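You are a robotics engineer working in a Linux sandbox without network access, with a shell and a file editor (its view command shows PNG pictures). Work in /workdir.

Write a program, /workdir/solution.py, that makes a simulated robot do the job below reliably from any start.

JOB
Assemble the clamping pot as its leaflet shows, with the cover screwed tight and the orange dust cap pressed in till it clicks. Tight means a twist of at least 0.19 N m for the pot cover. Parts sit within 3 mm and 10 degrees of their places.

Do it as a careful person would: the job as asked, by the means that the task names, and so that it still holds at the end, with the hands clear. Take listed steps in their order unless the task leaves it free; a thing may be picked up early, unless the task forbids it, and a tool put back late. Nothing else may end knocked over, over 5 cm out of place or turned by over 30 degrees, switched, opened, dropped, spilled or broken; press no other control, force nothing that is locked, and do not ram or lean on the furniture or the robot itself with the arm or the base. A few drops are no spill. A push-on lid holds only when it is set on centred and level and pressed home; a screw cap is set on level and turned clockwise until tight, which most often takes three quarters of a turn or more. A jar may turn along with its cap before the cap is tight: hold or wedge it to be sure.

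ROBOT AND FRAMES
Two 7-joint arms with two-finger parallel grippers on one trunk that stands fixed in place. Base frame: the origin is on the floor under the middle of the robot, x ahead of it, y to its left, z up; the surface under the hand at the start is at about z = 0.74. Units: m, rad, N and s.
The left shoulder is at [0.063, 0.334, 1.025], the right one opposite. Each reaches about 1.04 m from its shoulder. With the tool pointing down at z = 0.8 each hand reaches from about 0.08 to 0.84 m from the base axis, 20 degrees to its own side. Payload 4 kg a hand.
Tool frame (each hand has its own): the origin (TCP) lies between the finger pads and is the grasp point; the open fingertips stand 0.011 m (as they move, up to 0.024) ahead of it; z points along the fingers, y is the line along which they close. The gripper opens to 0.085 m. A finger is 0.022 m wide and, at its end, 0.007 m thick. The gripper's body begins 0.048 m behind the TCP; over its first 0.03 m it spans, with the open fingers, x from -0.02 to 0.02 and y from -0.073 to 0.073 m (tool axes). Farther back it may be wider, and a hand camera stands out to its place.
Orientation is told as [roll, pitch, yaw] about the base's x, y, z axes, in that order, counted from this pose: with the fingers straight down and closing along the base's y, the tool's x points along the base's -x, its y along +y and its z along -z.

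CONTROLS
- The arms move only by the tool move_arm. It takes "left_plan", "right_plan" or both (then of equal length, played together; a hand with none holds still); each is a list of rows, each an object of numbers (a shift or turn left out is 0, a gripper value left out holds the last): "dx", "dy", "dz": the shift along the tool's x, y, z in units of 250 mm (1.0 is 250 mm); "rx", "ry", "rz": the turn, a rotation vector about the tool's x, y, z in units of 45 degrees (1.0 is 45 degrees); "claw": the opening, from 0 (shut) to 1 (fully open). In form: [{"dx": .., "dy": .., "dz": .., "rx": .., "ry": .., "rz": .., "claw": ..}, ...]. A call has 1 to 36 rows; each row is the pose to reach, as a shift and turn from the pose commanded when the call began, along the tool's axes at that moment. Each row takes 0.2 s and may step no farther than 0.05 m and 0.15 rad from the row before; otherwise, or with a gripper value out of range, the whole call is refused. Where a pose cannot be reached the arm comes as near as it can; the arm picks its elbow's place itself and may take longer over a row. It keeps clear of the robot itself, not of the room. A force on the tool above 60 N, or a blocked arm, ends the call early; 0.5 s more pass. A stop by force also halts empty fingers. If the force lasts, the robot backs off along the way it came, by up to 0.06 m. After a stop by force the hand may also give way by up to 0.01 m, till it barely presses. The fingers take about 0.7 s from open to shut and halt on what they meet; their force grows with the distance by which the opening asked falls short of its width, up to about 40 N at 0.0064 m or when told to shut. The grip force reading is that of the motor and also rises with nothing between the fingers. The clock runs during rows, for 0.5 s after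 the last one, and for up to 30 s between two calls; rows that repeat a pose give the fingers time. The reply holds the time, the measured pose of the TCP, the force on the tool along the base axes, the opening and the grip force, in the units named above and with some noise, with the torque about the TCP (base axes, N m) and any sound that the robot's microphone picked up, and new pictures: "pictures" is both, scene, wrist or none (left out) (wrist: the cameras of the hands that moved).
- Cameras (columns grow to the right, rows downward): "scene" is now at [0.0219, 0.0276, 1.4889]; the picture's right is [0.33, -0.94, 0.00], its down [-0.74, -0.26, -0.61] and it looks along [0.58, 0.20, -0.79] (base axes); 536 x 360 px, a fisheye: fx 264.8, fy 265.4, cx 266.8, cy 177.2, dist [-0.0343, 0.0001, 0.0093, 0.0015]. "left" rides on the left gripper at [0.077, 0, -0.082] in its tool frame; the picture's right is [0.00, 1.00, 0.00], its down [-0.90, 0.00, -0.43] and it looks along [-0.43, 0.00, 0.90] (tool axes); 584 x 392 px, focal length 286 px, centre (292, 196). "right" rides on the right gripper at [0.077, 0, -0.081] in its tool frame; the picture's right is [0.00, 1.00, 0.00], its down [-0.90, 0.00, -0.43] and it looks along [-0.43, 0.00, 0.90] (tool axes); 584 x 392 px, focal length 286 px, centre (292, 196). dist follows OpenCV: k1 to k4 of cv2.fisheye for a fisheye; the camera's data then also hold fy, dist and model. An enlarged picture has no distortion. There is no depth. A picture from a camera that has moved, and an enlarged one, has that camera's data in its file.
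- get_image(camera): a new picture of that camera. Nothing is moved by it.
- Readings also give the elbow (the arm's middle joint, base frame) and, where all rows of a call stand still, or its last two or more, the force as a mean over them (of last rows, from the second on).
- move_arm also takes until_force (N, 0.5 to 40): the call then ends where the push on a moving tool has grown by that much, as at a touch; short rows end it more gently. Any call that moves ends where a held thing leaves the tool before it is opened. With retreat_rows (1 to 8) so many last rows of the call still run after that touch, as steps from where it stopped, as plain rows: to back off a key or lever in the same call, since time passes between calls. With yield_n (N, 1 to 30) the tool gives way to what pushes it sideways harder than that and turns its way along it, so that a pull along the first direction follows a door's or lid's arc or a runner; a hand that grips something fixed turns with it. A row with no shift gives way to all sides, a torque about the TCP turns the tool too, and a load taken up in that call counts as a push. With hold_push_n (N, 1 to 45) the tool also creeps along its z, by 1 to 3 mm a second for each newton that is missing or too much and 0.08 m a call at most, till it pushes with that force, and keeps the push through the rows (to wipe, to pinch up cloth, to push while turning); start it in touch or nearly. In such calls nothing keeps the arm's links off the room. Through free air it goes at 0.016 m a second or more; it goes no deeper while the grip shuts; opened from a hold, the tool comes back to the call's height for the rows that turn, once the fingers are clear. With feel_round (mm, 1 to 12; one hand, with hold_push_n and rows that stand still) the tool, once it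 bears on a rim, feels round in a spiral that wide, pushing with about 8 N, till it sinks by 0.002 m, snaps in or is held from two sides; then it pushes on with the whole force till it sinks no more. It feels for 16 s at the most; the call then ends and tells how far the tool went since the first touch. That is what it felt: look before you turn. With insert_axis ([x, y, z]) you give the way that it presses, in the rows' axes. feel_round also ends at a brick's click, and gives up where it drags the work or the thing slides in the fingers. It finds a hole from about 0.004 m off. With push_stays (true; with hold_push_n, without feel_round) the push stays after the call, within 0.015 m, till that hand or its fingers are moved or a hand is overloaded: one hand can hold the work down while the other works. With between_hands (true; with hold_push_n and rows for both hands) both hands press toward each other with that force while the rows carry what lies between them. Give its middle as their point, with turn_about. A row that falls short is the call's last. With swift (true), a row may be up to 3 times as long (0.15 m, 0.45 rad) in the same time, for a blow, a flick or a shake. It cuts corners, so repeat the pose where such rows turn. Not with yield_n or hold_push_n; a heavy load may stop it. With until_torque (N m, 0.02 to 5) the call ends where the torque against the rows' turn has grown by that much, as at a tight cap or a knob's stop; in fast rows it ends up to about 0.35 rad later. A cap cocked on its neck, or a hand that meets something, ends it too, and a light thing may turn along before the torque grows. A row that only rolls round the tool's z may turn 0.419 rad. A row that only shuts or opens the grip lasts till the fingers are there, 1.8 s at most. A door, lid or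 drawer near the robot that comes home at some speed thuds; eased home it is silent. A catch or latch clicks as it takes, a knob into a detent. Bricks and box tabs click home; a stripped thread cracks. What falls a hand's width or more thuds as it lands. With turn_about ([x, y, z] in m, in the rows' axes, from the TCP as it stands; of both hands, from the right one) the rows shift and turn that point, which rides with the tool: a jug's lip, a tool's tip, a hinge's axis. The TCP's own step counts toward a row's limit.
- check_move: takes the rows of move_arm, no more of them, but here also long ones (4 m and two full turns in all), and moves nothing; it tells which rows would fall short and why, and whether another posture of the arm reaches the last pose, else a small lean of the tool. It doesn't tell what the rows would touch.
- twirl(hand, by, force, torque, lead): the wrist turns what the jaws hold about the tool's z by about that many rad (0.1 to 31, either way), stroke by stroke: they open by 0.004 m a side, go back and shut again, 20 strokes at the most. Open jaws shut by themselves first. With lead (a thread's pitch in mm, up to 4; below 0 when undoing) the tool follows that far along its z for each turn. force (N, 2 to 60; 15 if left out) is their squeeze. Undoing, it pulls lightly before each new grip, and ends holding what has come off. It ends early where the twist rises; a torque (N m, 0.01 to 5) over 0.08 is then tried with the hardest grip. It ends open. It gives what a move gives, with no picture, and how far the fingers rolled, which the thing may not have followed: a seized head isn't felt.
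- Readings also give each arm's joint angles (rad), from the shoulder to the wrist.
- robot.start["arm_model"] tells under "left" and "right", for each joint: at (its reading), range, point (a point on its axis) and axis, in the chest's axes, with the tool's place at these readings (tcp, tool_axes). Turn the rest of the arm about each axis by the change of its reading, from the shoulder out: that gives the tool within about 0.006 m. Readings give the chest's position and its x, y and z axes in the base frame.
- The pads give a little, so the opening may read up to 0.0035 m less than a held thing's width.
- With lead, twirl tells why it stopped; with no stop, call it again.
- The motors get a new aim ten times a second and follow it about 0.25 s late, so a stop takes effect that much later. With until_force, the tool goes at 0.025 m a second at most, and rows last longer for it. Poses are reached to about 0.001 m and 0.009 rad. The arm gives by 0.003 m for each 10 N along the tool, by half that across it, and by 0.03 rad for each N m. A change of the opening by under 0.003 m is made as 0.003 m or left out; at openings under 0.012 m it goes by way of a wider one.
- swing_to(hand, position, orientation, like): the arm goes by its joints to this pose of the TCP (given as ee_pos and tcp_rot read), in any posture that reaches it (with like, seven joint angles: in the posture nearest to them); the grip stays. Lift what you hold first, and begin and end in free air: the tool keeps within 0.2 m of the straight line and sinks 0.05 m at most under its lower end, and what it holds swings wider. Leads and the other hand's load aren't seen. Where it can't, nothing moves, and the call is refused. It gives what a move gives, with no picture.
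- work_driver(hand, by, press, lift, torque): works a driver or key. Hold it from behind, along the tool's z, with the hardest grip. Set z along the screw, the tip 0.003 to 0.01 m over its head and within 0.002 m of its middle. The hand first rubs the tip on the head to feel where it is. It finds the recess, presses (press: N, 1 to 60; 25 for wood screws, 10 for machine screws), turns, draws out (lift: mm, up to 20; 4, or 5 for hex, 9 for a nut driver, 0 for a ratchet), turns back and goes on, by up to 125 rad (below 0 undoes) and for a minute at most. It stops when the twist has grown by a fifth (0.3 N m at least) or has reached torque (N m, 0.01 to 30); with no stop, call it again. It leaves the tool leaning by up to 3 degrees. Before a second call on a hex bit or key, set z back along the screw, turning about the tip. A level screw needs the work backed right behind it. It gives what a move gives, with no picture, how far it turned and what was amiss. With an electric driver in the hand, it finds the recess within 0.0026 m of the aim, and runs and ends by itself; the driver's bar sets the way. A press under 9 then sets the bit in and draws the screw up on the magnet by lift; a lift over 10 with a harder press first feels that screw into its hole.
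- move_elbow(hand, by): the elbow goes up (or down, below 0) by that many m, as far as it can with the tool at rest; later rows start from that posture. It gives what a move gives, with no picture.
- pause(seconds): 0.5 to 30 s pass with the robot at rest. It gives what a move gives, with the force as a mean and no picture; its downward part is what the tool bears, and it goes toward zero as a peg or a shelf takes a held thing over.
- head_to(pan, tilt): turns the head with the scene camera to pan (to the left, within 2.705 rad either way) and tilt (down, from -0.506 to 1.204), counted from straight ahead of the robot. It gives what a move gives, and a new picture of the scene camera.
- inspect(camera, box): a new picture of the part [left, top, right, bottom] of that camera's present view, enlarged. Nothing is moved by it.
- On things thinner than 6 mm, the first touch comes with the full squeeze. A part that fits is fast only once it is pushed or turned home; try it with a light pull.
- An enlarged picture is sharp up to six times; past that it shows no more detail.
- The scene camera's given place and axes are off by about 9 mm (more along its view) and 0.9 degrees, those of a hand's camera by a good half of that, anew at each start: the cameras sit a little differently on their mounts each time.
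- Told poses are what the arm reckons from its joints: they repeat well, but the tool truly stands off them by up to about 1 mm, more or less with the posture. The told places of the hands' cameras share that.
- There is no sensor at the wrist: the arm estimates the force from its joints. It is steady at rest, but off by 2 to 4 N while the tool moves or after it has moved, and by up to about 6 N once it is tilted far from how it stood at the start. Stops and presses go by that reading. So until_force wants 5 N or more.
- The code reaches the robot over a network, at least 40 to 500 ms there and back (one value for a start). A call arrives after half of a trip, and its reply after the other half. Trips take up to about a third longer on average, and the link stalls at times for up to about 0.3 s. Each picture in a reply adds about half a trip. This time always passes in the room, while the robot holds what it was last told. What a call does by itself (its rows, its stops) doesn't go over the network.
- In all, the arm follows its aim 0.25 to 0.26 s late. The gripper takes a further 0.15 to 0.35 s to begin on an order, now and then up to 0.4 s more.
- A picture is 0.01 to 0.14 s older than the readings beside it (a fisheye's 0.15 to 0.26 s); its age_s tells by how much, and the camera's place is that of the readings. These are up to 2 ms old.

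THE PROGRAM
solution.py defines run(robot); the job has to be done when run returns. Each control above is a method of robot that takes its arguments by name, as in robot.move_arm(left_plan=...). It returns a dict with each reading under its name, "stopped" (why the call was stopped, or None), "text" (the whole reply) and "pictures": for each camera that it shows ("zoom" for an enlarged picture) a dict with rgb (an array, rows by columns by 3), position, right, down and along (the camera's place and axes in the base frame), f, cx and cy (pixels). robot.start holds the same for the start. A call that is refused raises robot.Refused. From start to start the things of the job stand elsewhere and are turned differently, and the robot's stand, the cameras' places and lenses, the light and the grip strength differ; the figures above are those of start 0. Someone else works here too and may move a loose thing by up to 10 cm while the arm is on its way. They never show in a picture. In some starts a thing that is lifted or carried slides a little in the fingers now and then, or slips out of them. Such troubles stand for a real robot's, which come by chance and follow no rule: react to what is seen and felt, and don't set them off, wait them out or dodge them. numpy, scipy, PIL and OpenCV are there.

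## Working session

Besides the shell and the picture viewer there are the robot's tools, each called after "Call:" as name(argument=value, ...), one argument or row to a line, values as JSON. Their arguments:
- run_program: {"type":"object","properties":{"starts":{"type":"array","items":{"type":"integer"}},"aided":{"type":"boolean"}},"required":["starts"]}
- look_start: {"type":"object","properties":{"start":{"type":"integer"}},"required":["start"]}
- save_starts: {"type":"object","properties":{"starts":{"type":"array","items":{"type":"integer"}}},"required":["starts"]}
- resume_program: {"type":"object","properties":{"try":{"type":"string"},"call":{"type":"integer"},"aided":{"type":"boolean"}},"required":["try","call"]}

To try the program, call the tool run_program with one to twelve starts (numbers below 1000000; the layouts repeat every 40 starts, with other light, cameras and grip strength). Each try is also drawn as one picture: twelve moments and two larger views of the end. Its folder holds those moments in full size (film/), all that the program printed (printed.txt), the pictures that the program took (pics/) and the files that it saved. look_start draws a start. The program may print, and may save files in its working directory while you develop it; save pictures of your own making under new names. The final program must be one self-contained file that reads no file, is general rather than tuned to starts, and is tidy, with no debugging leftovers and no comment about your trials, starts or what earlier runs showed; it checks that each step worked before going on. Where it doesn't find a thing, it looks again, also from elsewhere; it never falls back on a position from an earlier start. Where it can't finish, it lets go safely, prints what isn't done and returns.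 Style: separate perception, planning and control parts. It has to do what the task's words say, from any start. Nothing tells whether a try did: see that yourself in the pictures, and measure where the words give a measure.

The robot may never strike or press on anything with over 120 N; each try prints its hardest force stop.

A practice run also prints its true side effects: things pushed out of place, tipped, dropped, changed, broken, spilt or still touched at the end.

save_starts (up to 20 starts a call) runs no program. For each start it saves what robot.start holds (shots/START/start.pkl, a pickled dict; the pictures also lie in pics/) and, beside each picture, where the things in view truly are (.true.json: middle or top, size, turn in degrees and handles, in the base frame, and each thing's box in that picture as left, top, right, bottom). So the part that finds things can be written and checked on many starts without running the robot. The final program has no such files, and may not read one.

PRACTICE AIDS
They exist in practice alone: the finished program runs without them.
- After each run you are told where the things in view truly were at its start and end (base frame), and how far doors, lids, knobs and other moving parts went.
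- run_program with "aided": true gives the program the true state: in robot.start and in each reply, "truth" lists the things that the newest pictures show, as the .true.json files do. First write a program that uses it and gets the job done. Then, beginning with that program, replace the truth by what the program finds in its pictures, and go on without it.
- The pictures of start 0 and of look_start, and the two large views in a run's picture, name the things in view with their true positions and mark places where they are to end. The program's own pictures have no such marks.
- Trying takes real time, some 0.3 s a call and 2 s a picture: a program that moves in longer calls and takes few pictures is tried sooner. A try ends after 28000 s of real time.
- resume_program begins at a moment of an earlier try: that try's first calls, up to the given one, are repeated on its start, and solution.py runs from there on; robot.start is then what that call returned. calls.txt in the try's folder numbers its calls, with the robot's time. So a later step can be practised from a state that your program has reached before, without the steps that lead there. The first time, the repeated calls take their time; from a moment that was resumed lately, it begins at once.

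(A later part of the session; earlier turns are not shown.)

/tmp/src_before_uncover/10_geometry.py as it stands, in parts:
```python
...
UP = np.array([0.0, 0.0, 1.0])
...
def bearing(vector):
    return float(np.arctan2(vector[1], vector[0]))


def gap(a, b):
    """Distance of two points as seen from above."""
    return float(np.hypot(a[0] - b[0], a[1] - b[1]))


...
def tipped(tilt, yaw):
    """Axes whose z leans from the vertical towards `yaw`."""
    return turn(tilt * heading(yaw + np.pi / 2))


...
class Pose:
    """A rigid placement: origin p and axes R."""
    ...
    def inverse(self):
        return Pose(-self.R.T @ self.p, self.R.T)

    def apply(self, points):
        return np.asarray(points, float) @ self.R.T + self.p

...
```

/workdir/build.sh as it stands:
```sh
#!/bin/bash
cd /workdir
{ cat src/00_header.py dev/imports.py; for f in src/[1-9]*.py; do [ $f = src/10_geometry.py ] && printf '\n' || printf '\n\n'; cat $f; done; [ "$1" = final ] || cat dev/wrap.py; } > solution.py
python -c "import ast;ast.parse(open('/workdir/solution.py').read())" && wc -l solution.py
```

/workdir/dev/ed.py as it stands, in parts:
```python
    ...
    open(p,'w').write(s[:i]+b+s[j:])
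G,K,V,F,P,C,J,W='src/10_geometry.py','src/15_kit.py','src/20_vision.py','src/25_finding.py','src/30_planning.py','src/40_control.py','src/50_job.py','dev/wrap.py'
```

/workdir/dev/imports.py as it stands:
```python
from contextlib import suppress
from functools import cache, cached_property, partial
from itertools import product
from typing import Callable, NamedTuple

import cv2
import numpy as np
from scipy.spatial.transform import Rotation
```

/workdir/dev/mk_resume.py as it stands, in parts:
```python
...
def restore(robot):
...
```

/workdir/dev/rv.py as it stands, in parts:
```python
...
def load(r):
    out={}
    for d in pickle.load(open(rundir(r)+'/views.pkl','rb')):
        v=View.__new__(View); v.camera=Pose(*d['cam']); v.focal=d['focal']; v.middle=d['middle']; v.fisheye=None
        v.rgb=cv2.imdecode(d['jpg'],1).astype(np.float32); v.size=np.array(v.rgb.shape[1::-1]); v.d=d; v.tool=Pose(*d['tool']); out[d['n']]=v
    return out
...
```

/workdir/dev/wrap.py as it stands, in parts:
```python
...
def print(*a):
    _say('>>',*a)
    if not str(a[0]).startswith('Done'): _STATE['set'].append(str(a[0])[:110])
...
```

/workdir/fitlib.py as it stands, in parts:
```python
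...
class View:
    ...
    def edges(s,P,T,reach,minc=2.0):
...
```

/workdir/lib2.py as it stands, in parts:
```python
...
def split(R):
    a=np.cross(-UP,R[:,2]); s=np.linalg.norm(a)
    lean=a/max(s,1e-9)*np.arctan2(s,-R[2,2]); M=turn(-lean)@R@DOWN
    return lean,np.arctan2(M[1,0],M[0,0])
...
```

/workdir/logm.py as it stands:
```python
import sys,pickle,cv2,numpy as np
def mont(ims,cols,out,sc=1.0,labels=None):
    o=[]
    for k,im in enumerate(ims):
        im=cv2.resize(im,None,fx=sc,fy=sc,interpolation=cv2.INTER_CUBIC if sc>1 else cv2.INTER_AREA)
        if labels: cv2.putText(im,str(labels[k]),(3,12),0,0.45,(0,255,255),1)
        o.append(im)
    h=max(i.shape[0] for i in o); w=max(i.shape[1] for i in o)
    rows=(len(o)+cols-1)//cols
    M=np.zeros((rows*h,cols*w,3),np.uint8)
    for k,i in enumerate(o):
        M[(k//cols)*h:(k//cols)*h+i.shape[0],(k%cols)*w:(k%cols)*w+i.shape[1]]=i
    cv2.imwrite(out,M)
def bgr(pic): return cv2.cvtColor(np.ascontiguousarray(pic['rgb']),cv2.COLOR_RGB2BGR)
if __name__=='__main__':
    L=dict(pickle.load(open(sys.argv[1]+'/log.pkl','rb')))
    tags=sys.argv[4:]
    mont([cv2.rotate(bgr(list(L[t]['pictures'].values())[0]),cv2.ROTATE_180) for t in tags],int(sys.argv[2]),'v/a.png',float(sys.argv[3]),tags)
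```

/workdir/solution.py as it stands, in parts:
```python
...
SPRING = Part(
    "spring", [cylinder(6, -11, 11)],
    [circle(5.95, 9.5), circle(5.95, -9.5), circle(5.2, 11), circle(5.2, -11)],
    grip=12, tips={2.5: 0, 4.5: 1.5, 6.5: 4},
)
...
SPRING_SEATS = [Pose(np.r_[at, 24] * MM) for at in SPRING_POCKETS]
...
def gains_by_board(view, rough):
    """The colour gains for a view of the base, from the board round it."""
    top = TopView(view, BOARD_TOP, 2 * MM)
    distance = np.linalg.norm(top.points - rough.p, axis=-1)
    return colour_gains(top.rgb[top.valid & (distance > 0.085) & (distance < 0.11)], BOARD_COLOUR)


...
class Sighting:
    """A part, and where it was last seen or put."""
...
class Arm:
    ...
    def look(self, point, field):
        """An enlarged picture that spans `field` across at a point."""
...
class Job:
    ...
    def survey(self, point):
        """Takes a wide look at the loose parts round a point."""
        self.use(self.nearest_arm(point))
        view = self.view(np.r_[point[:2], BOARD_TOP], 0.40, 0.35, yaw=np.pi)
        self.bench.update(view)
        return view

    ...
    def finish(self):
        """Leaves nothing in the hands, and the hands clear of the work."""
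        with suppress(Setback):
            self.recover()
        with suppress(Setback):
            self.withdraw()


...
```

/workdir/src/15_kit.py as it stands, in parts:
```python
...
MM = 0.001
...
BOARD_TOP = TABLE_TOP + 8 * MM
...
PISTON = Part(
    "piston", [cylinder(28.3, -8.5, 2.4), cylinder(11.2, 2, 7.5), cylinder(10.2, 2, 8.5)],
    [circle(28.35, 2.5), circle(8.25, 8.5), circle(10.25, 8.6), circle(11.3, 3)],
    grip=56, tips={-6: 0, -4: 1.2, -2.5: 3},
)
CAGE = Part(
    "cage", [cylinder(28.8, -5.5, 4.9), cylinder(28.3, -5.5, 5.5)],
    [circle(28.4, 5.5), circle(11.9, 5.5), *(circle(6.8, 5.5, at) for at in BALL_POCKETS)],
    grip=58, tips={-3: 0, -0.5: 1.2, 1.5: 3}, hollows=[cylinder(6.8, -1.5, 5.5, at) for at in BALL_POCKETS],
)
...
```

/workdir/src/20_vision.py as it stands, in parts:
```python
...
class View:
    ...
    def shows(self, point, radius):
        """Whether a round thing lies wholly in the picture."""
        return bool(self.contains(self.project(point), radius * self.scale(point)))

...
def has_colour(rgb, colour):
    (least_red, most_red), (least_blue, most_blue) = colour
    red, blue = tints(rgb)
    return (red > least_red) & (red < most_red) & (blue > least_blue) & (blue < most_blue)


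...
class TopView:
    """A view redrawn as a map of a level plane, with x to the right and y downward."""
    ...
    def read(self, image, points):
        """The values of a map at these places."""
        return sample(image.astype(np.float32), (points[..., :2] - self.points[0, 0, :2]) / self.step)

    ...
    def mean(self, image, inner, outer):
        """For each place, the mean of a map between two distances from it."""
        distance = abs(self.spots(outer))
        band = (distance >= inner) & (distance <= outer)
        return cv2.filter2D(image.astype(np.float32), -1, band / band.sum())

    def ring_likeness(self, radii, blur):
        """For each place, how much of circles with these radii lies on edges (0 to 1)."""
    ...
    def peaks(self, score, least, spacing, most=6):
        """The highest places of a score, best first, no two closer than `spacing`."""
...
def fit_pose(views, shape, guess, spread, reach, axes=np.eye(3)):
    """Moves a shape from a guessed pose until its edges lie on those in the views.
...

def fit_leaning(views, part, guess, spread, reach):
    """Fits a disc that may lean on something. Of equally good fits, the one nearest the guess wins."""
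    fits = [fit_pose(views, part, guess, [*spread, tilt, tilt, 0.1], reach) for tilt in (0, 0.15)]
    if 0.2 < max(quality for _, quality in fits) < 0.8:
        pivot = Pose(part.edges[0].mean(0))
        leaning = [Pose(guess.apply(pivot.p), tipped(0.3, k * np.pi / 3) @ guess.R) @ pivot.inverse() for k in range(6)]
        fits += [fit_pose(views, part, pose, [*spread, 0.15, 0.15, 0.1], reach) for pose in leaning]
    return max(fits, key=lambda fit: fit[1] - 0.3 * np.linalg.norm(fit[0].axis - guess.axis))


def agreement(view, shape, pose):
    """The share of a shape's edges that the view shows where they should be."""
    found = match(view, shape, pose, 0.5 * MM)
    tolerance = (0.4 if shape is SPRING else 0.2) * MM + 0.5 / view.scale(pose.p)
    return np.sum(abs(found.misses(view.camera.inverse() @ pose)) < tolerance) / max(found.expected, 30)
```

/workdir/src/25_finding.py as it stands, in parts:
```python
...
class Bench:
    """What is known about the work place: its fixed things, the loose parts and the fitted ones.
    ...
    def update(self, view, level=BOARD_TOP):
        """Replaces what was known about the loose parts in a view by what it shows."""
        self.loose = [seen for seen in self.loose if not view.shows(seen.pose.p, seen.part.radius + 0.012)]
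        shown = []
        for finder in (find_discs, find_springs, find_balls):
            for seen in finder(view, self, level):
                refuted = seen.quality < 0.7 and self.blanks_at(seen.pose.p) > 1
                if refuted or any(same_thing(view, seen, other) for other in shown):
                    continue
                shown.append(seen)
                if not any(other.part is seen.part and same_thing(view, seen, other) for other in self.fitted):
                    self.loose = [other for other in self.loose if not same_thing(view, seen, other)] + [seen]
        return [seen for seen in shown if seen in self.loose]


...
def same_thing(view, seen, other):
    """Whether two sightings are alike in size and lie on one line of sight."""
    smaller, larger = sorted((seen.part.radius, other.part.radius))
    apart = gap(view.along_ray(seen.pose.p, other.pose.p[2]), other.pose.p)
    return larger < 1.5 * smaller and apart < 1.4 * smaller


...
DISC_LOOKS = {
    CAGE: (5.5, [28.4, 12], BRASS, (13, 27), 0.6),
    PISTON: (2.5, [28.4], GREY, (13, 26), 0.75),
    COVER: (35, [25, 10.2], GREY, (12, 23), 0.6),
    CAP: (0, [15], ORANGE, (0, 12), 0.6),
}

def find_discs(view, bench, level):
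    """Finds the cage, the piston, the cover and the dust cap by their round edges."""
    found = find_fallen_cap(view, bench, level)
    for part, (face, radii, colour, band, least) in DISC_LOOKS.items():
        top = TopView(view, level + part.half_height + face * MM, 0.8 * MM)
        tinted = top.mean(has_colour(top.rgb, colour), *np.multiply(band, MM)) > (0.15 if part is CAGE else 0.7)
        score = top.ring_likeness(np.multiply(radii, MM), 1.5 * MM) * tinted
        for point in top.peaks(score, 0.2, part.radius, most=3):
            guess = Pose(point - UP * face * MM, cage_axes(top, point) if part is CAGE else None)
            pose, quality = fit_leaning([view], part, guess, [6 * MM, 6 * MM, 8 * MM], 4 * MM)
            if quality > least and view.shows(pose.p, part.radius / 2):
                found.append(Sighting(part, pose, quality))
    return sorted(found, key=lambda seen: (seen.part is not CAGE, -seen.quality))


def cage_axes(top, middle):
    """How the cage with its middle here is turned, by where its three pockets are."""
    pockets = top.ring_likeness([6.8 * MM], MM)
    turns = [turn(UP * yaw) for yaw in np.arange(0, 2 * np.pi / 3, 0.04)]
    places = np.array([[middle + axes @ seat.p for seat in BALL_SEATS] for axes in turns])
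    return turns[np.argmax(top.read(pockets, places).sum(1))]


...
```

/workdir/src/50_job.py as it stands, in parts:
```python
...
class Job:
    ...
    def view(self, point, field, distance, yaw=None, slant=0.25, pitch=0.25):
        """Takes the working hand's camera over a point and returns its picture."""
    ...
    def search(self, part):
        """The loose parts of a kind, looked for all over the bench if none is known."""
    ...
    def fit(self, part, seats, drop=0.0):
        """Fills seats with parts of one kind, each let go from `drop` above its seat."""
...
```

```bash
cd /workdir && cat src/00_header.py src/40_control.py
```

```text
"""Assembles the clamping pot: four springs, piston, cage, three balls, cover and dust cap.

The head camera finds the kit's board. Each hand's camera is then calibrated on the pot's
base, finds the parts, measures each one just before it is gripped and again in the fingers,
and checks it once it is in place. Grips and ways are planned against a model of the bench.
"""

# ======================================================================================
# Control: one arm with its gripper and camera
# ======================================================================================


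class Setback(Exception):
    """A step went wrong in a way that allows another try."""


class Cramped(Setback):
    """An arm didn't get to a pose."""


class Unfinished(Exception):
    """The job can't be brought to its end."""


class Arm:
    """Moves an arm in the bench's coordinates, which differ from its own by a small offset."""

    def __init__(self, robot, side):
        self.robot, self.side, self.reading = robot, side, robot.start
        self.sign = 1.0 if side == "left" else -1.0
        self.offset, self.skew, self.gains = np.zeros(3), Pose(), np.ones(3)
        self.aim, self.parked, self.heard = self.pose, False, ""
        chest = Pose(robot.start["chest position"], np.transpose(robot.start["chest axes"]))
        self.reach = Reach(chest.apply(robot.start["arm_model"][side]["point"][1]))
        self.lens = View(robot.start["pictures"][side])
        self.mount = self.pose.inverse() @ self.lens.camera
        rest = self.reach.shoulder + [0.27, 0.23 * self.sign, 0.0]
        self.rest = Pose(rest, attitude(self.reach.azimuth(rest) + np.pi))

    def read(self, name):
        return self.reading[f"{self.side}_{name}"]

    @property
    def pose(self):
        axes = Rotation.from_euler("xyz", self.read("tcp_rot")).as_matrix() @ POINTING_DOWN
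        return Pose(self.read("ee_pos") - self.offset, axes)

    @property
    def width(self):
        return self.read("width")

    def call(self, control, **arguments):
        """Runs one of the robot's controls and keeps its readings."""
        try:
            self.reading, self.parked = getattr(self.robot, control)(**arguments), False
        except self.robot.Refused as refusal:
            raise Setback(f"{control} was refused: {refusal}") from refusal
        self.heard += self.reading.get("heard", "")
        return self.reading["stopped"]

    def play(self, poses, width=None, **options):
        """Takes the tool through poses, one a row. Returns why it was stopped, or None."""
        while poses:
            rows = []
            for pose in poses[:36]:
                step = self.aim.inverse() @ pose
                spin = Rotation.from_matrix(step.R).as_rotvec()
                if np.linalg.norm(spin) > 2.9:
                    break
                row = dict(zip(("dx", "dy", "dz", "rx", "ry", "rz"), np.r_[step.p / 0.25, spin / (np.pi / 4)].tolist()))
                rows.append(row if width is None else {**row, "claw": float(min(width / FULL_OPENING, 1.0))})
            stopped = self.call("move_arm", **{f"{self.side}_plan": rows}, **options)
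            self.aim, poses = poses[len(rows) - 1], poses[len(rows) :]
            if stopped:
                self.aim = self.pose
                if "left the tool" in stopped:
                    raise Setback("the part slipped out of the fingers")
                return stopped
            astray = np.linalg.norm(self.aim.p - self.pose.p) > 0.012 or angle_between(self.aim.R, self.pose.R) > 0.06
            if astray and not options:
                self.reach.barred = self.reach.barred[-2:] + [self.reach.wrist(self.aim)]
                self.aim = self.pose
                raise Cramped(f"the {self.side} arm fell short")
        return None

    def follow(self, poses, width=None):
        """Goes through free air from pose to pose and comes to rest at the last."""
        stopped = self.play(poses + poses[-1:] * 2, width)
        if stopped:
            raise Setback(f"the {self.side} arm was {stopped}")
        self.aim = self.pose

    def go(self, goal, step=0.01, width=None):
        self.follow(between(self.reach, self.aim, goal, step), width)

    def home_in(self, goal):
        """Makes up for what is left between the tool and a goal close by."""
        for _ in range(3):
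            apart = np.linalg.norm(self.pose.apply([0, 0, 0.03]) - goal.apply([0, 0, 0.03]))
            if apart < 0.3 * MM and angle_between(self.pose.R, goal.R) < 0.01:
                break
            self.go(goal)

    def feel_to(self, z, step, force):
        """Takes the tool straight down or up to a height, unless a force holds it. Returns whether one does."""
        line = self.aim
        for _ in range(4):
            before = self.aim.p[2]
            if not self.play(between(self.reach, self.aim, line.at_height(z), step), until_force=force):
                return False
            self.aim = line.at_height(self.pose.p[2])
            if abs(before - self.aim.p[2]) < 0.4 * MM:
                break
        return True

    def set_fingers(self, width):
        """Opens or shuts the fingers where they are, without pressing up or down."""
        self.play([self.aim.at_height(self.pose.p[2])] * 3, width)

    def shut_slowly(self):
        """Shuts the fingers by small steps, which ease a ball out of their way instead of flicking it."""
        for width in np.arange(self.width - 3 * MM, 0.011, -3 * MM):
            self.play([self.aim.at_height(self.pose.p[2])], width)
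        self.set_fingers(0.0)

    def twirl(self, by, torque):
        """Turns a threaded part until the twist rises to a torque. Returns how far, or None if it doesn't rise."""
        rolled, per_call, lead = 0.0, float(np.clip(by, -12, 12)), float(np.sign(by)) * THREAD_PITCH_MM
        while rolled < abs(by):
            stopped = self.call("twirl", hand=self.side, by=per_call, force=30, torque=torque, lead=lead)
            self.aim = self.pose
            rolled += max(abs(self.reading["fingers rolled"]), 2.0)
            if stopped:
                return rolled if "torque asked for" in stopped else None
        return None

    def rise(self, by, step=0.01):
        self.go(self.aim.raised(by), step)

    def park(self):
        """Brings the empty hand to rest beside the robot, with the arm in its plain posture."""
        joints = [-self.sign * self.reach.azimuth(self.rest.p), 0.0, 0.0, 2.0, 0.0, 1.1, 0.0]
        orientation = Rotation.from_matrix(self.rest.R @ POINTING_DOWN).as_euler("xyz")
        position = self.rest.p + self.offset
        self.call("swing_to", hand=self.side, position=position.tolist(), orientation=orientation.tolist(), like=joints)
        self.aim, self.parked = self.pose, True

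    def look(self, point, field):
        """An enlarged picture that spans `field` across at a point."""
        seen = (self.pose @ self.mount @ self.skew).local(point)
        half = np.clip(field / 2 * self.lens.focal[0] / seen[2], self.lens.size[0] / 12, self.lens.size[0] / 2)
        half = half * self.lens.size / self.lens.size[0]
        middle = np.clip(self.lens.pixels(seen), half, self.lens.size - half)
        box = np.r_[middle - half, middle + half].astype(int).tolist()
        view = View(self.robot.inspect(camera=self.side, box=box)["pictures"]["zoom"], self.gains)
        view.camera = (view.camera @ self.skew).shifted(-self.offset)
        return view
```

```bash
cd /workdir && cat > dev/t_pis2.py <<'EOF'
exec(open('/workdir/dev/rv.py').read().split("if __name__")[0])
import time
V=load('80_339')
n,p,R=[i for i in V[180].d['items'] if i[0]=='piston'][0]; known=Pose(p,R)
def variant(starts,tilt,polish,sp=.15):
    def f(views, part, guess, spread, reach):
        fits = [fit_pose(views, part, guess, [*spread, t, t, 0.1], reach) for t in (0, 0.15)]
        if 0.2 < max(quality for _, quality in fits) < 0.8:
            pivot = Pose(part.edges[0].mean(0))
            leaning = [Pose(guess.apply(pivot.p), tipped(tilt, k * 2*np.pi / starts) @ guess.R) @ pivot.inverse() for k in range(starts)]
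            fits += [fit_pose(views, part, pose, [*spread, sp, sp, 0.1], reach) for pose in leaning]
            for _ in range(polish):
                fits.append(fit_pose(views, part, max(fits,key=lambda f:f[1])[0], [*spread, sp, sp, 0.1], reach))
        return max(fits, key=lambda fit: fit[1] - 0.3 * np.linalg.norm(fit[0].axis - guess.axis))
    return f
for name,f in dict(now=variant(6,.3,0),pol=variant(6,.3,1),pol2=variant(6,.3,2),t4=variant(6,.4,0),t4p=variant(6,.4,1),s8=variant(8,.35,0),s12=variant(12,.35,0),sp=variant(6,.3,0,.4)).items():
    out=[]; t0=time.time()
    for k in (184,188,192,196,200,204):
        v=V[k]; part=PISTON; face,radii,colour,band,least=DISC_LOOKS[part]; level=p[2]-part.half_height
        top=TopView(v,level+part.half_height+face*MM,.8*MM)
        t=top.mean(has_colour(top.rgb,colour),*np.multiply(band,MM)); sc=top.ring_likeness(np.multiply(radii,MM),1.5*MM)
        q=top.peaks(sc*(t>.7),.05,part.radius,most=1)[0]
        for yaw in (0,.5):
            pose,ql=f([v],part,Pose(q-UP*face*MM),[6*MM,6*MM,8*MM],4*MM) if yaw==0 else f([v],part,Pose(q-UP*face*MM+[.001,-.001,-.003]),[6*MM,6*MM,8*MM],4*MM)
            out.append('%.2f/%.2f'%(ql,pose.tilt))
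    print(name,*out,'%.1fs'%(time.time()-t0))
print(np.degrees(bearing(known.axis)))
EOF
python dev/t_pis2.py
```

```text
now 0.70/0.08 0.69/0.31 0.70/0.33 0.54/0.00 0.57/0.29 0.50/0.11 0.57/0.27 0.50/0.28 0.60/0.28 0.54/0.30 0.57/0.27 0.49/0.28 0.8s
pol 1.00/0.39 1.00/0.39 0.96/0.40 0.54/0.00 0.60/0.29 0.50/0.11 0.57/0.27 0.57/0.30 0.65/0.29 0.55/0.28 0.57/0.27 0.55/0.28 0.9s
pol2 1.00/0.39 1.00/0.39 0.96/0.40 0.96/0.40 0.60/0.30 0.61/0.29 0.57/0.27 0.58/0.30 0.65/0.29 0.61/0.28 0.82/0.41 0.56/0.29 1.0s
t4 0.70/0.08 0.63/0.13 0.60/0.33 0.54/0.00 0.52/0.29 0.50/0.11 0.54/0.30 0.42/0.11 0.43/0.08 0.48/0.11 0.52/0.29 0.42/0.11 0.8s
t4p 1.00/0.39 1.00/0.39 0.95/0.40 0.54/0.00 0.62/0.29 0.50/0.11 0.59/0.29 0.53/0.30 0.43/0.08 0.48/0.11 0.55/0.29 0.52/0.30 0.9s
s8 1.00/0.39 0.69/0.31 0.65/0.33 0.54/0.00 0.62/0.29 0.50/0.11 0.60/0.29 0.49/0.32 0.64/0.29 0.48/0.11 0.55/0.29 0.51/0.33 1.0s
s12 1.00/0.39 0.63/0.13 0.65/0.33 0.54/0.00 0.62/0.29 0.50/0.11 0.60/0.29 0.50/0.33 0.64/0.29 0.48/0.11 0.55/0.29 0.51/0.30 1.4s
sp 1.00/0.39 0.70/0.21 0.69/0.33 0.66/0.25 0.63/0.29 0.50/0.11 0.64/0.28 0.50/0.23 0.62/0.28 0.48/0.11 0.60/0.28 0.51/0.22 0.8s
89.49277305684862
```

```bash
cd /workdir && cat > dev/t_pis3.py <<'EOF'
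exec(open('/workdir/dev/rv.py').read().split("if __name__")[0])
import time
V=load('80_339')
n,p,R=[i for i in V[180].d['items'] if i[0]=='piston'][0]; known=Pose(p,R)
def variant(starts,tilts,frm,polish,piv='mean',r2=1):
    def f(views, part, guess, spread, reach):
        fits = [fit_pose(views, part, guess, [*spread, t, t, 0.1], reach) for t in (0, 0.15)]
        if 0.2 < max(quality for _, quality in fits) < 0.8:
            pivot = Pose(part.edges[0].mean(0)) if piv=='mean' else Pose(UP*2.5*MM)
            g=guess if frm is None else fits[frm][0]
            leaning = [Pose(g.apply(pivot.p), tipped(tilt, k * 2*np.pi / starts) @ guess.R) @ pivot.inverse() for k in range(starts) for tilt in tilts]
            fits += [fit_pose(views, part, pose, [*spread, .15, .15, 0.1], reach*r2) for pose in leaning]
            for _ in range(polish):
                fits.append(fit_pose(views, part, max(fits,key=lambda f:f[1])[0], [*spread, .15, .15, 0.1], reach))
        return max(fits, key=lambda fit: fit[1] - 0.3 * np.linalg.norm(fit[0].axis - guess.axis))
    return f
for name,f in dict(now=variant(6,[.3],None,0),f0=variant(6,[.3],0,0),f1=variant(6,[.3],1,0),f0p=variant(6,[.3],0,1),f0t=variant(6,[.3,.45],0,0),f0r=variant(6,[.35],0,0,r2=.5),f0r8=variant(8,[.35],0,0,r2=.5),f0rim=variant(6,[.35],0,1,'rim')).items():
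    out=[]; t0=time.time()
    for k in (184,188,192,196,200,204):
        v=V[k]; part=PISTON; face,radii,colour,band,least=DISC_LOOKS[part]; level=p[2]-part.half_height
        top=TopView(v,level+part.half_height+face*MM,.8*MM)
        t=top.mean(has_colour(top.rgb,colour),*np.multiply(band,MM)); sc=top.ring_likeness(np.multiply(radii,MM),1.5*MM)
        q=top.peaks(sc*(t>.7),.05,part.radius,most=1)[0]
        for yaw in (0,.5):
            pose,ql=f([v],part,Pose(q-UP*face*MM),[6*MM,6*MM,8*MM],4*MM) if yaw==0 else f([v],part,Pose(q-UP*face*MM+[.001,-.001,-.003]),[6*MM,6*MM,8*MM],4*MM)
            out.append('%.2f/%.2f'%(ql,pose.tilt))
    print(name,*out,'%.1fs'%(time.time()-t0))
EOF
python dev/t_pis3.py
```

```text
now 0.70/0.08 0.69/0.31 0.70/0.33 0.54/0.00 0.57/0.29 0.50/0.11 0.57/0.27 0.50/0.28 0.60/0.28 0.54/0.30 0.57/0.27 0.49/0.28 0.8s
f0 1.00/0.39 1.00/0.39 0.66/0.34 0.67/0.33 0.59/0.29 0.50/0.11 0.58/0.27 0.54/0.28 0.58/0.27 0.54/0.27 0.57/0.27 0.54/0.28 0.8s
f1 1.00/0.39 1.00/0.39 0.64/0.35 0.69/0.33 0.55/0.29 0.57/0.28 0.55/0.29 0.54/0.29 0.57/0.27 0.55/0.28 0.55/0.28 0.54/0.28 0.8s
f0p 1.00/0.39 1.00/0.39 0.95/0.40 0.95/0.40 0.63/0.29 0.61/0.29 0.58/0.27 0.59/0.29 0.62/0.28 0.60/0.28 0.57/0.27 0.54/0.28 0.9s
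f0t 1.00/0.39 1.00/0.39 0.75/0.39 0.67/0.33 0.59/0.29 0.50/0.11 0.58/0.27 0.54/0.28 0.58/0.27 0.54/0.27 0.57/0.27 0.54/0.28 1.3s
f0r 0.70/0.08 0.63/0.13 0.63/0.29 0.54/0.00 0.50/0.29 0.50/0.11 0.54/0.29 0.53/0.30 0.52/0.29 0.48/0.11 0.53/0.29 0.49/0.33 0.8s
f0r8 0.70/0.08 0.69/0.30 0.66/0.29 0.63/0.27 0.52/0.29 0.50/0.11 0.55/0.29 0.48/0.31 0.52/0.39 0.48/0.11 0.55/0.28 0.50/0.31 0.9s
f0rim 1.00/0.39 1.00/0.39 0.96/0.40 0.96/0.40 0.62/0.30 0.57/0.32 0.59/0.30 0.57/0.30 0.60/0.28 0.54/0.28 0.56/0.29 0.53/0.29 0.9s
```

```bash
cd /workdir && python - <<'EOF'
import re
p='src/25_finding.py'; s=open(p).read()
old='''        self.loose = [seen for seen in self.loose if not view.shows(seen.pose.p, seen.part.radius + 0.012)]
        shown = []
        for finder in (find_discs, find_springs, find_balls):
'''
new='''        former = [seen for seen in self.loose if view.shows(seen.pose.p, seen.part.radius + 0.012)]
        self.loose, shown = [seen for seen in self.loose if seen not in former], []
        for finder in (partial(find_discs, former=former), find_springs, find_balls):
'''
assert old in s; s=s.replace(old,new)
old='''def find_discs(view, bench, level):
    """Finds the cage, the piston, the cover and the dust cap by their round edges."""
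'''
new='''def find_discs(view, bench, level, former=()):
    """Finds the cage, the piston, the cover and the dust cap by their round edges.

    One that leans is also looked for as `former` sightings have it.
    """
'''
assert old in s; s=s.replace(old,new)
old='''        for point in top.peaks(score, 0.2, part.radius, most=3):
            guess = Pose(point - UP * face * MM, cage_axes(top, point) if part is CAGE else None)
            pose, quality'''
new='''        guesses = [Pose(point - UP * face * MM, cage_axes(top, point) if part is CAGE else None)
                   for point in top.peaks(score, 0.2, part.radius, most=3)]
        for guess in guesses + [seen.pose for seen in former if seen.part is part and 0.1 < seen.pose.tilt < 0.7]:
            pose, quality'''
assert old in s; s=s.replace(old,new)
open(p,'w').write(s)
EOF
cat > dev/t_disc2.py <<'EOF'
"""current against candidate fit_leaning on stored views"""
exec(open('/workdir/dev/rv.py').read().split("if __name__")[0])
from multiprocessing import Pool
import re
old=fit_leaning
def new(views, part, guess, spread, reach):
    fits = [fit_pose(views, part, guess, [*spread, tilt, tilt, 0.1], reach) for tilt in (0, 0.15)]
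    if 0.2 < max(quality for _, quality in fits) < 0.8:
        pivot = Pose(part.edges[0].mean(0))
        leaning = [Pose(fits[0][0].apply(pivot.p), tipped(0.3, k * np.pi / 3) @ guess.R) @ pivot.inverse() for k in range(6)]
        fits += [fit_pose(views, part, pose, [*spread, 0.15, 0.15, 0.1], reach) for pose in leaning]
        fits.append(fit_pose(views, part, max(fits,key=lambda f:f[1])[0], [*spread, .15, .15, 0.1], reach))
    return max(fits, key=lambda fit: fit[1] - 0.3 * np.linalg.norm(fit[0].axis - guess.axis))
def one(f):
    global fit_leaning
    L=open(f).read(); V=load(f[:-8]); out=[]; n_all=0
    m=re.search(r' cal .*\] \[([\d.]+), ([-\d.]+), 748',L)
    if not m: return 0,[]
    base=Pose([float(m[1])*MM,float(m[2])*MM,.748])
    for n in sorted({int(x) for x in re.findall(r'#(\d+)   see',L)}):
        v=V[n]; discs=[p for a,p,R in v.d['items'] if a in('cage','piston','cover','dust cap')]
        if any(gap(p,base.p)<.02 for p in discs): continue
        R=[]
        for fit_leaning in (old,new):
            S=[]
            for s in find_discs(v,Bench(base,[]),BOARD_TOP):
                if not any(same_thing(v,s,o) for o in S): S.append(s)
            R.append({s.part.name:s for s in S})
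        n_all+=len(R[0])
        for k in set(R[0])|set(R[1]):
            a,b=R[0].get(k),R[1].get(k); d=lambda s:s and 'q%.2f t%.2f %s'%(s.quality,s.pose.tilt,((s.pose.p-base.p)/MM).round())
            if not a or not b or gap(a.pose.p,b.pose.p)>1.5*MM or abs(a.pose.tilt-b.pose.tilt)>.06: out.append('%s #%d cam%.0f %s: %s -> %s'%(f.split('/')[3],n,(v.camera.p[2]-.748)/MM,k,d(a),d(b)))
    return n_all,out
if __name__=='__main__':
    with Pool(2) as P: R=P.map(one,sorted(glob.glob('/workdir/runs/080*/log.txt')+glob.glob('/workdir/runs/05[5-6]*/log.txt')),1)
    print(len(R),'runs',sum(r[0] for r in R),'sightings'); print(*[x for r in R for x in r[1]],sep='\n')
EOF
time python dev/t_disc2.py
```

```text
36 runs 410 sightings
055_start235 #37 cam354 piston: None -> q0.82 t0.08 [  3. 332.   8.]
056_start237 #17 cam350 dust cap: q0.75 t0.00 [  46. -270.   12.] -> q0.77 t0.06 [  46. -270.   12.]
056_start241 #21 cam358 dust cap: q0.69 t0.21 [ -54. -128.   13.] -> q0.65 t0.14 [ -54. -129.   12.]
056_start242 #19 cam344 dust cap: q0.69 t0.06 [ -96. -102.   12.] -> q0.64 t0.00 [ -96. -102.   13.]
056_start243 #19 cam350 dust cap: q0.75 t0.10 [ -38. -252.   11.] -> q0.72 t0.02 [ -38. -251.   11.]
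056_start246 #19 cam343 cover: q0.65 t0.00 [-200. -127.   31.] -> q0.94 t0.17 [-195. -127.   32.]
080_start339 #19 cam355 dust cap: q0.69 t0.00 [-172. -170.   11.] -> q0.77 t0.08 [-172. -170.   11.]
080_start339 #188 cam224 piston: None -> q0.96 t0.40 [-24.  60.  19.]
080_start341 #17 cam352 dust cap: q0.68 t0.00 [ -58. -101.   10.] -> q0.75 t0.06 [ -60. -100.    8.]
real	3m42.003s
user	7m5.474s
sys	0m8.247s
```

```bash
cd /workdir && python - <<'EOF'
p='src/20_vision.py'; s=open(p).read()
a=s.index('def fit_leaning'); b=s.index('def agreement')
s=s[:a]+'''def fit_leaning(views, part, guess, spread, reach):
    """Fits a disc that may lean on something. Of equally good fits, the one nearest the guess wins."""

    def fit_from(pose, tilt=0.15):
        return fit_pose(views, part, pose, [*spread, tilt, tilt, 0.1], reach)

    fits = [fit_from(guess, 0), fit_from(guess)]
    if 0.2 < max(quality for _, quality in fits) < 0.8:
        pivot = Pose(part.edges[0].mean(0))
        middle = fits[0][0].apply(pivot.p)
        fits += [fit_from(Pose(middle, tipped(0.3, k * np.pi / 3) @ guess.R) @ pivot.inverse()) for k in range(6)]
        fits.append(fit_from(max(fits, key=lambda fit: fit[1])[0]))
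    return max(fits, key=lambda fit: fit[1] - 0.3 * np.linalg.norm(fit[0].axis - guess.axis))


'''+s[b:]
open(p,'w').write(s)
EOF
./build.sh; cat > /tmp/t.py <<'EOF'
exec(open('/workdir/dev/rv.py').read().split("if __name__")[0])
V=load('80_339'); b=Bench(Pose([.550,-.029,.748]),[])
for k in (180,184,186,188,190,192,194,196):
    print(k,[(s.part.name,round(s.quality,2),round(s.pose.tilt,2)) for s in b.update(V[k],BOARD_TOP+(.01 if k%4==0 and k>180 else 0))])
EOF
python /tmp/t.py
```

```text
2217 solution.py
180 [('piston', np.float64(0.87), 0.39), ('spring', np.float64(0.94), 0.01), ('spring', np.float64(0.54), 0.01), ('spring', np.float64(0.74), 0.0), ('spring', np.float64(0.49), 0.01), ('ball', np.float64(0.73), 0.0), ('ball', np.float64(0.72), 0.0)]
184 [('piston', np.float64(1.0), 0.39), ('spring', np.float64(0.74), 0.0), ('ball', np.float64(0.62), 0.0)]
186 [('piston', np.float64(0.96), 0.39), ('spring', np.float64(0.66), 0.0), ('spring', np.float64(0.69), 0.0), ('spring', np.float64(0.6), 0.0), ('spring', np.float64(0.66), 0.0), ('ball', np.float64(0.62), 0.0), ('ball', np.float64(0.66), 0.0), ('ball', np.float64(0.7), 0.0)]
188 [('piston', np.float64(0.96), 0.39), ('spring', np.float64(0.86), 0.01), ('ball', np.float64(0.81), 0.0)]
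190 [('piston', np.float64(0.96), 0.39), ('spring', np.float64(0.71), 0.01), ('spring', np.float64(0.66), 0.0), ('spring', np.float64(0.6), 0.0), ('spring', np.float64(0.66), 0.0), ('ball', np.float64(0.56), 0.0), ('ball', np.float64(0.92), 0.0), ('ball', np.float64(0.78), 0.0)]
192 [('piston', np.float64(0.91), 0.39), ('spring', np.float64(0.57), 0.01), ('spring', np.float64(0.51), 0.0), ('ball', np.float64(0.86), 0.0)]
194 [('piston', np.float64(0.96), 0.39), ('spring', np.float64(0.66), 0.0), ('spring', np.float64(0.66), 0.0), ('spring', np.float64(0.6), 0.0), ('spring', np.float64(0.69), 0.0), ('ball', np.float64(0.55), 0.0), ('ball', np.float64(0.67), 0.0), ('ball', np.float64(0.77), 0.0)]
196 [('piston', np.float64(0.87), 0.4), ('spring', np.float64(0.6), 0.0), ('spring', np.float64(0.54), 0.0), ('ball', np.float64(0.83), 0.0)]
```

Call:
run_program(
  starts=[339],
)

```text
start 339: the program ran to its end; ended at 642 s after 321 calls; force stops 0; side effects: none; picture: runs/081_start339/film.png
truly, at the start (base frame, m): die spring middle [0.496, 0.293, 0.759], turned 170.0 degrees; die spring middle [0.654, 0.123, 0.759], turned -123.0 degrees; die spring middle [0.604, 0.282, 0.759], turned 47.0 degrees; die spring middle [0.652, 0.196, 0.759], turned 121.0 degrees; pot piston middle [0.425, 0.211, 0.756], turned 136.0 degrees; ball cage middle [0.402, 0.08, 0.753], turned 125.0 degrees; steel ball middle [0.63, 0.072, 0.754], turned -98.0 degrees; steel ball middle [0.509, 0.191, 0.754], turned 2.0 degrees; steel ball middle [0.549, 0.06, 0.754], turned -147.0 degrees; pot cover middle [0.536, -0.259, 0.783], turned 96.0 degrees; dust cap middle [0.379, -0.2, 0.759], turned 100.0 degrees; clamping pot base middle [0.55, -0.03, 0.772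], turned -90.0 degrees; pot kit board middle [0.52, -0.03, 0.75], turned -90.0 degrees; sliding jaw middle [0.61, 0.478, 0.751], turned 92.0 degrees; clamping knob middle [0.697, 0.458, 0.758], turned -90.0 degrees; fixed jaw middle [0.61, 0.542, 0.751], turned 92.0 degrees
truly, at the end (base frame, m): die spring middle [0.565, -0.044, 0.772], turned 140.0 degrees; die spring middle [0.565, -0.014, 0.772], turned -63.0 degrees; die spring middle [0.535, -0.045, 0.772], turned 156.0 degrees; die spring middle [0.535, -0.014, 0.772], turned 91.0 degrees; pot piston middle [0.55, -0.03, 0.791], turned 135.0 degrees; ball cage middle [0.551, -0.03, 0.799], turned 150.0 degrees; steel ball middle [0.54, -0.012, 0.804], turned -101.0 degrees; steel ball middle [0.54, -0.048, 0.804], turned 2.0 degrees; steel ball middle [0.571, -0.03, 0.804], turned -140.0 degrees; pot cover middle [0.55, -0.03, 0.795], turned 96.0 degrees; dust cap middle [0.55, -0.03, 0.834], turned 101.0 degrees; fixed jaw middle [0.61, 0.542, 0.751], turned 92.0 degrees; sliding jaw middle [0.61, 0.478, 0.751], turned 92.0 degrees
clean
```

```bash
cd /workdir && grep -n -E "piston|pis\[|Setback" runs/081_start339/log.txt | cut -c1-200 | head -30
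```

```text
9:  86.7 #37   see cag[-148,110,6.6] q1.0 pis[-125.1,240.7,10.2] q1.0 spr[-53.9,323.7,11] q0.7 bal[-1,89.2,6] q0.7 bal[-41,220.6,6] q0.7
70: 257.0 #140   see pis[-125,240.7,8.9] q1.0
71: 260.2 #142   measure piston [-125.1, 241.0, 8.5] t0 y-0 d [-0.1, 0.3, -0.4] q0.96 
72: 260.2 #142 MOVE piston left final merit -0.0 open 71 pick [-125.1, 241.0, 22.4] t0 y-20 place [-0.0, -0.0, 57.4] t0 y-20
80: 288.3 #160   see pis[0.2,-0.5,44] q1.0 bal[-1,90.2,6] q0.9
82: 288.3 #160 >> Done: put the piston on the post.
95: 321.0 #182 >> Done: put the cage on the piston.
```

```bash
cd /workdir && sed -n 175,183p runs/080_start339/calls.txt | cut -c1-150; cat > /tmp/exp.py <<'EOF'
def _run(robot):
    job,_=restore(robot)
    b=job.bench
    b.fitted=[Sighting(SPRING,b.base@s) for s in SPRING_SEATS]
    for arm in job.arms:
        arm.gains=np.ones(3)
    job.pot_unchecked=True
    v=job.arm.look(b.base.p,0.4); job.arm.gains=gains_by_board(v,b.base)
    job.survey(job.arm.pose.p)
    for f in (job.fit_piston,job.fit_cage):
        f(); print('Done',f.__name__)
    job.finish()
EOF
python dev/mk_resume.py 80_339 /tmp/exp.py; tail -32 solution.py | head -20
```

```text
175 311.1 s move_arm
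176 312.6 s move_arm
177 314.7 s move_arm
178 316.5 s move_arm
179 319.6 s move_arm
180 319.7 s inspect
181 323.9 s move_arm
182 324.0 s inspect
183 327.1 s move_arm
resume at 0
_run=run
def run(robot):
    for t in robot.start.get('truth',[]):
        if t['name']=='clamping pot base': _STATE['B']=np.array(t['centre'])
    try: _run(_Robot(robot))
    except Exception: _say(_tb.format_exc()); _STATE['set'].append('CRASH '+_tb.format_exc()[-300:])
    _pk.dump(_VIEWS,open('views.pkl','wb')); _say('end cpu %.0f'%_time.process_time())
    _b.print('; '.join(_STATE['set'])[-500:] or 'clean')

def restore(robot):
    robot.start=dict(robot.start,pictures={k:robot.get_image(camera=k)['pictures'][k] for k in ('left','right')})
    job=Job(robot); cal=[[[-0.3, 5.6, -4.4], [-3.0, -1.8, -2.8], [550.1, -29.1, 748.0]], [[1.0, 2.0, 2.1], [-5.1, -4.8, 3.4], [550.4, -29.4, 748.0]]]
    job.bench=Bench(Pose(np.array(cal[0][2])*MM,turn(UP*-0.0006)),[Prism(0.,.27,0.,(.05,.23),(.27,-.17))])
    job.bench.fitted=[Sighting(CAGE,job.bench.base@CAGE_SEAT)]
    job.bench.loose=[]
    job.arms[1].offset=np.array([0.4, -0.3, 0.0])*MM
    for arm,c in zip(job.arms,cal):
        arm.skew=Pose(np.array(c[0])*MM,turn(np.array(c[1])*MM)); arm.aim=arm.pose; arm.parked=arm.pose.p[2]>1.0
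        if not arm.parked: job.arm=arm
    return job,Sighting(BALL,Pose(job.bench.base.p+np.array([0, 0, 0])*MM))
```

Call:
resume_program(
  try="080_start339",
  call=180,
)

```text
start 339: the program ran to its end; ended at 484 s after 83 calls; force stops 1, the hardest at 60 N; side effects: none; picture: runs/082_start339/film.png
truly, at the start (base frame, m): die spring middle [0.496, 0.293, 0.759], turned 170.0 degrees; die spring middle [0.654, 0.123, 0.759], turned -123.0 degrees; die spring middle [0.604, 0.282, 0.759], turned 47.0 degrees; die spring middle [0.652, 0.196, 0.759], turned 121.0 degrees; pot piston middle [0.425, 0.211, 0.756], turned 136.0 degrees; ball cage middle [0.402, 0.08, 0.753], turned 125.0 degrees; steel ball middle [0.63, 0.072, 0.754], turned -98.0 degrees; steel ball middle [0.509, 0.191, 0.754], turned 2.0 degrees; steel ball middle [0.549, 0.06, 0.754], turned -147.0 degrees; pot cover middle [0.536, -0.259, 0.783], turned 96.0 degrees; dust cap middle [0.379, -0.2, 0.759], turned 100.0 degrees; clamping pot base middle [0.55, -0.03, 0.772], turned -90.0 degrees; pot kit board middle [0.52, -0.03, 0.75], turned -90.0 degrees; sliding jaw middle [0.61, 0.478, 0.751], turned 92.0 degrees; clamping knob middle [0.697, 0.458, 0.758], turned -90.0 degrees; fixed jaw middle [0.61, 0.542, 0.751], turned 92.0 degrees
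truly, at the end (base frame, m): die spring middle [0.565, -0.046, 0.772], turned 130.0 degrees; die spring middle [0.565, -0.015, 0.772], turned -64.0 degrees; die spring middle [0.535, -0.045, 0.772], turned 155.0 degrees; die spring middle [0.535, -0.015, 0.772], turned 91.0 degrees; pot piston middle [0.55, -0.03, 0.791], turned 153.0 degrees; ball cage middle [0.55, -0.03, 0.799], turned 150.0 degrees; steel ball middle [0.63, 0.072, 0.754], turned -98.0 degrees; steel ball middle [0.509, 0.191, 0.754], turned 2.0 degrees; steel ball middle [0.549, 0.06, 0.754], turned -147.0 degrees; pot cover middle [0.536, -0.259, 0.783], turned 96.0 degrees; dust cap middle [0.379, -0.2, 0.759], turned 100.0 degrees; fixed jaw middle [0.61, 0.542, 0.751], turned 92.0 degrees; sliding jaw middle [0.61, 0.478, 0.751], turned 92.0 degrees
Setback: the right arm fell short; Setback: the right arm fell short; Setback: the right arm fell short; Setback: the right arm fell short; Setback: the right arm fell short
```

```bash
cd /workdir && cut -c1-220 runs/082_start339/log.txt; tail -32 solution.py | head -0; grep -n "" runs/082_start339/calls.txt | sed -n 176,200p
```

```text
 323.2 #5   see 
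 327.8 #6    ! the right arm fell short q [0.27, 0.42, -0.23, 1.93, -0.08, 0.49, 0.1] at [478.0, -79.0, 901.0]
 327.8 #6 >> Setback: the right arm fell short
 332.2 #7    ! the right arm fell short q [-0.18, 0.05, 0.38, 1.67, 0.09, 1.34, -0.15] at [351.0, -543.0, 1091.0]
 335.9 #8    ! the right arm fell short q [0.33, 0.5, -0.16, 1.7, 0.04, 0.8, -0.03] at [503.0, -101.0, 905.0]
 335.9 #8 >> Setback: the right arm fell short
 340.3 #9    ! the right arm fell short q [-0.3, 0.07, 0.36, 1.76, 0.03, 1.29, -0.05] at [330.0, -546.0, 1055.0]
 344.3 #10    ! the right arm fell short q [0.25, 0.44, -0.21, 1.87, -0.04, 0.55, 0.04] at [499.0, -103.0, 902.0]
 344.3 #10 >> Setback: the right arm fell short
 348.7 #11    ! the right arm fell short q [-0.24, 0.05, 0.35, 1.73, 0.08, 1.31, -0.1] at [339.0, -540.0, 1074.0]
 352.5 #12    ! the right arm fell short q [0.34, 0.5, -0.15, 1.7, 0.03, 0.8, -0.02] at [503.0, -100.0, 905.0]
 352.5 #12 >> Setback: the right arm fell short
 356.9 #13    ! the right arm fell short q [-0.28, 0.06, 0.38, 1.77, 0.03, 1.28, -0.06] at [328.0, -545.0, 1056.0]
 360.9 #14    ! the right arm fell short q [0.25, 0.45, -0.24, 1.87, -0.07, 0.55, 0.06] at [495.0, -87.0, 902.0]
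 360.9 #14 >> Setback: the right arm fell short
 360.9 #15     move_arm stopped in row 1 (left hand): the force on the tool passed its limit at 60 N (the readings are from after the  [] 
 361.5 #15    ! the right arm was stopped in row 1 (left hand): the force on the tool passed its limit at 60 N (the readings are from after the stop) (hand on the other arm); the commanded pose is now the measured one q 
 363.4 #17   see bal[-0.9,90.8,6] q0.6
 363.4 #17   empty 1
 367.5 #18    ! the right arm fell short q [0.41, 0.31, 0.14, 1.67, 0.11, 0.91, -0.32] at [546.0, -218.0, 1007.0]
 369.9 #20   see dus[-171.6,-170.3,10.7] q0.8
 372.7 #21    ! the right arm fell short q [0.66, 0.28, -0.0, 1.72, 0.18, 0.97, -0.75] at [447.0, -84.0, 1000.0]
 378.9 #23 park right [-0.52, 0.15, 0.23, 1.77, -0.03, 1.23, 0.05]
 381.9 #24    ! the left arm fell short q [0.38, -0.03, 0.0, 2.1, 0.08, 0.84, -0.44] at [376.0, 223.0, 993.0]
 384.7 #26   see pis[-27.6,58.8,13.2]t22 q0.8 bal[78.6,101.7,6] q0.7 bal[-2.6,90.5,6] q0.7
 388.3 #28   see pis[-23.6,60.6,18.8]t23 q1.0 bal[-0.3,90.7,6] q0.7
 392.5 #30   measure piston [-23.5, 60.7, 18.7] t23 y-0 d [0.2, 0.1, -0.1] q0.90 
 392.5 #30 MOVE piston left final merit -0.4 open 71 pick [-23.4, 66.1, 31.6] t23 y-68 place [0.0, 0.0, 57.4] t0 y-50
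 398.9 #35   home [-0.1, 0.7, 0.4] 0.005
 402.6 #36   feel False dz -0.9 dxy [-0.5, -0.2] F [0.0, 0.0, -0.0]
 404.4 #37   fingers 0.0 -> 57.6
 405.9 #38   feel False dz 0.1 dxy [-0.2, -0.5] F [-1.0, 1.0, -4.0]
 409.1 #40   inhand d [-0.5, -0.8, -0.7] rot 2.0 q0.97  
 411.6 #42   inhand d [-0.1, -0.0, -0.0] rot 0.0 q0.98  
 417.9 #46   feel False dz 3.4 dxy [0.2, 0.0] F [-2.0, 0.0, 6.0]
 419.1 #47   fingers 66.0 -> 66.5
 424.0 #50   see pis[0.1,-0.4,44.1] q1.0 bal[-0.3,90.4,6] q0.9
 424.0 #50   empty 0
 424.0 #50 >> Done fit_piston
 430.4 #52 park left [-0.66, 0.14, 0.07, 1.78, -0.01, 1.22, 0.03]
 434.4 #54   see cov[-14.2,-229.3,34.5] q0.9
 437.6 #56   see dus[-171.8,-170.3,9.3]t6 q0.8
 441.5 #58   see cag[-148.3,109.9,5.1] q1.0 bal[-1.2,91,6] q0.7 bal[80.1,102.6,6] q0.7
 445.9 #60   see cag[-148.5,110.1,5.6] q1.0
 449.0 #62   measure cage [-148.4, 110.0, 5.5] t0 y95 d [0.1, -0.0, -0.1] q1.00 
 449.0 #62 MOVE cage right final merit -0.1 open 73 pick [-148.4, 110.0, 22.0] t0 y40 place [0.0, -0.0, 68.0] t0 y65
 455.7 #67   home [0.4, -0.4, -0.3] 0.004
 457.3 #68   feel False dz 0.0 dxy [-0.5, 0.5] F [-1.0, 1.0, -1.0]
 459.1 #69   fingers 0.0 -> 57.6
 460.4 #70   feel False dz 0.3 dxy [-0.5, 0.3] F [-1.0, -0.0, -3.0]
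 463.6 #72   inhand d [-0.2, -0.1, -0.0] rot 0.0 q0.95  
 467.4 #75   home [-0.3, -0.4, 0.2] 0.008
 470.8 #77   feel False dz 2.8 dxy [-0.2, -0.2] F [-3.0, -0.0, 1.0]
 472.0 #78   fingers 68.0 -> 68.0
 477.5 #81   see cag[0.1,-0.3,51.8] q1.0 bal[-1.8,90.5,6] q0.6
 477.5 #81   empty 0
 477.5 #81 >> Done fit_cage
 483.9 #83 park right [-0.52, 0.14, 0.22, 1.78, -0.03, 1.23, 0.05]
 483.9 #83 end cpu 8
176:176 312.6 s move_arm
177:177 314.7 s move_arm
178:178 316.5 s move_arm
179:179 319.6 s move_arm
180:180 319.7 s inspect
181:181 319.9 s get_image
182:182 320.0 s get_image
183:183 320.1 s inspect
184:184 323.2 s move_arm
185:185 323.3 s inspect
186:186 327.8 s move_arm
187:187 332.2 s move_arm
188:188 335.9 s move_arm
189:189 340.3 s move_arm
190:190 344.3 s move_arm
191:191 348.7 s move_arm
192:192 352.5 s move_arm
193:193 356.9 s move_arm
194:194 360.9 s move_arm
195:195 361.5 s move_arm
196:196 363.4 s move_arm
197:197 363.5 s inspect
198:198 367.5 s move_arm
199:199 369.9 s move_arm
200:200 370.0 s inspect
```

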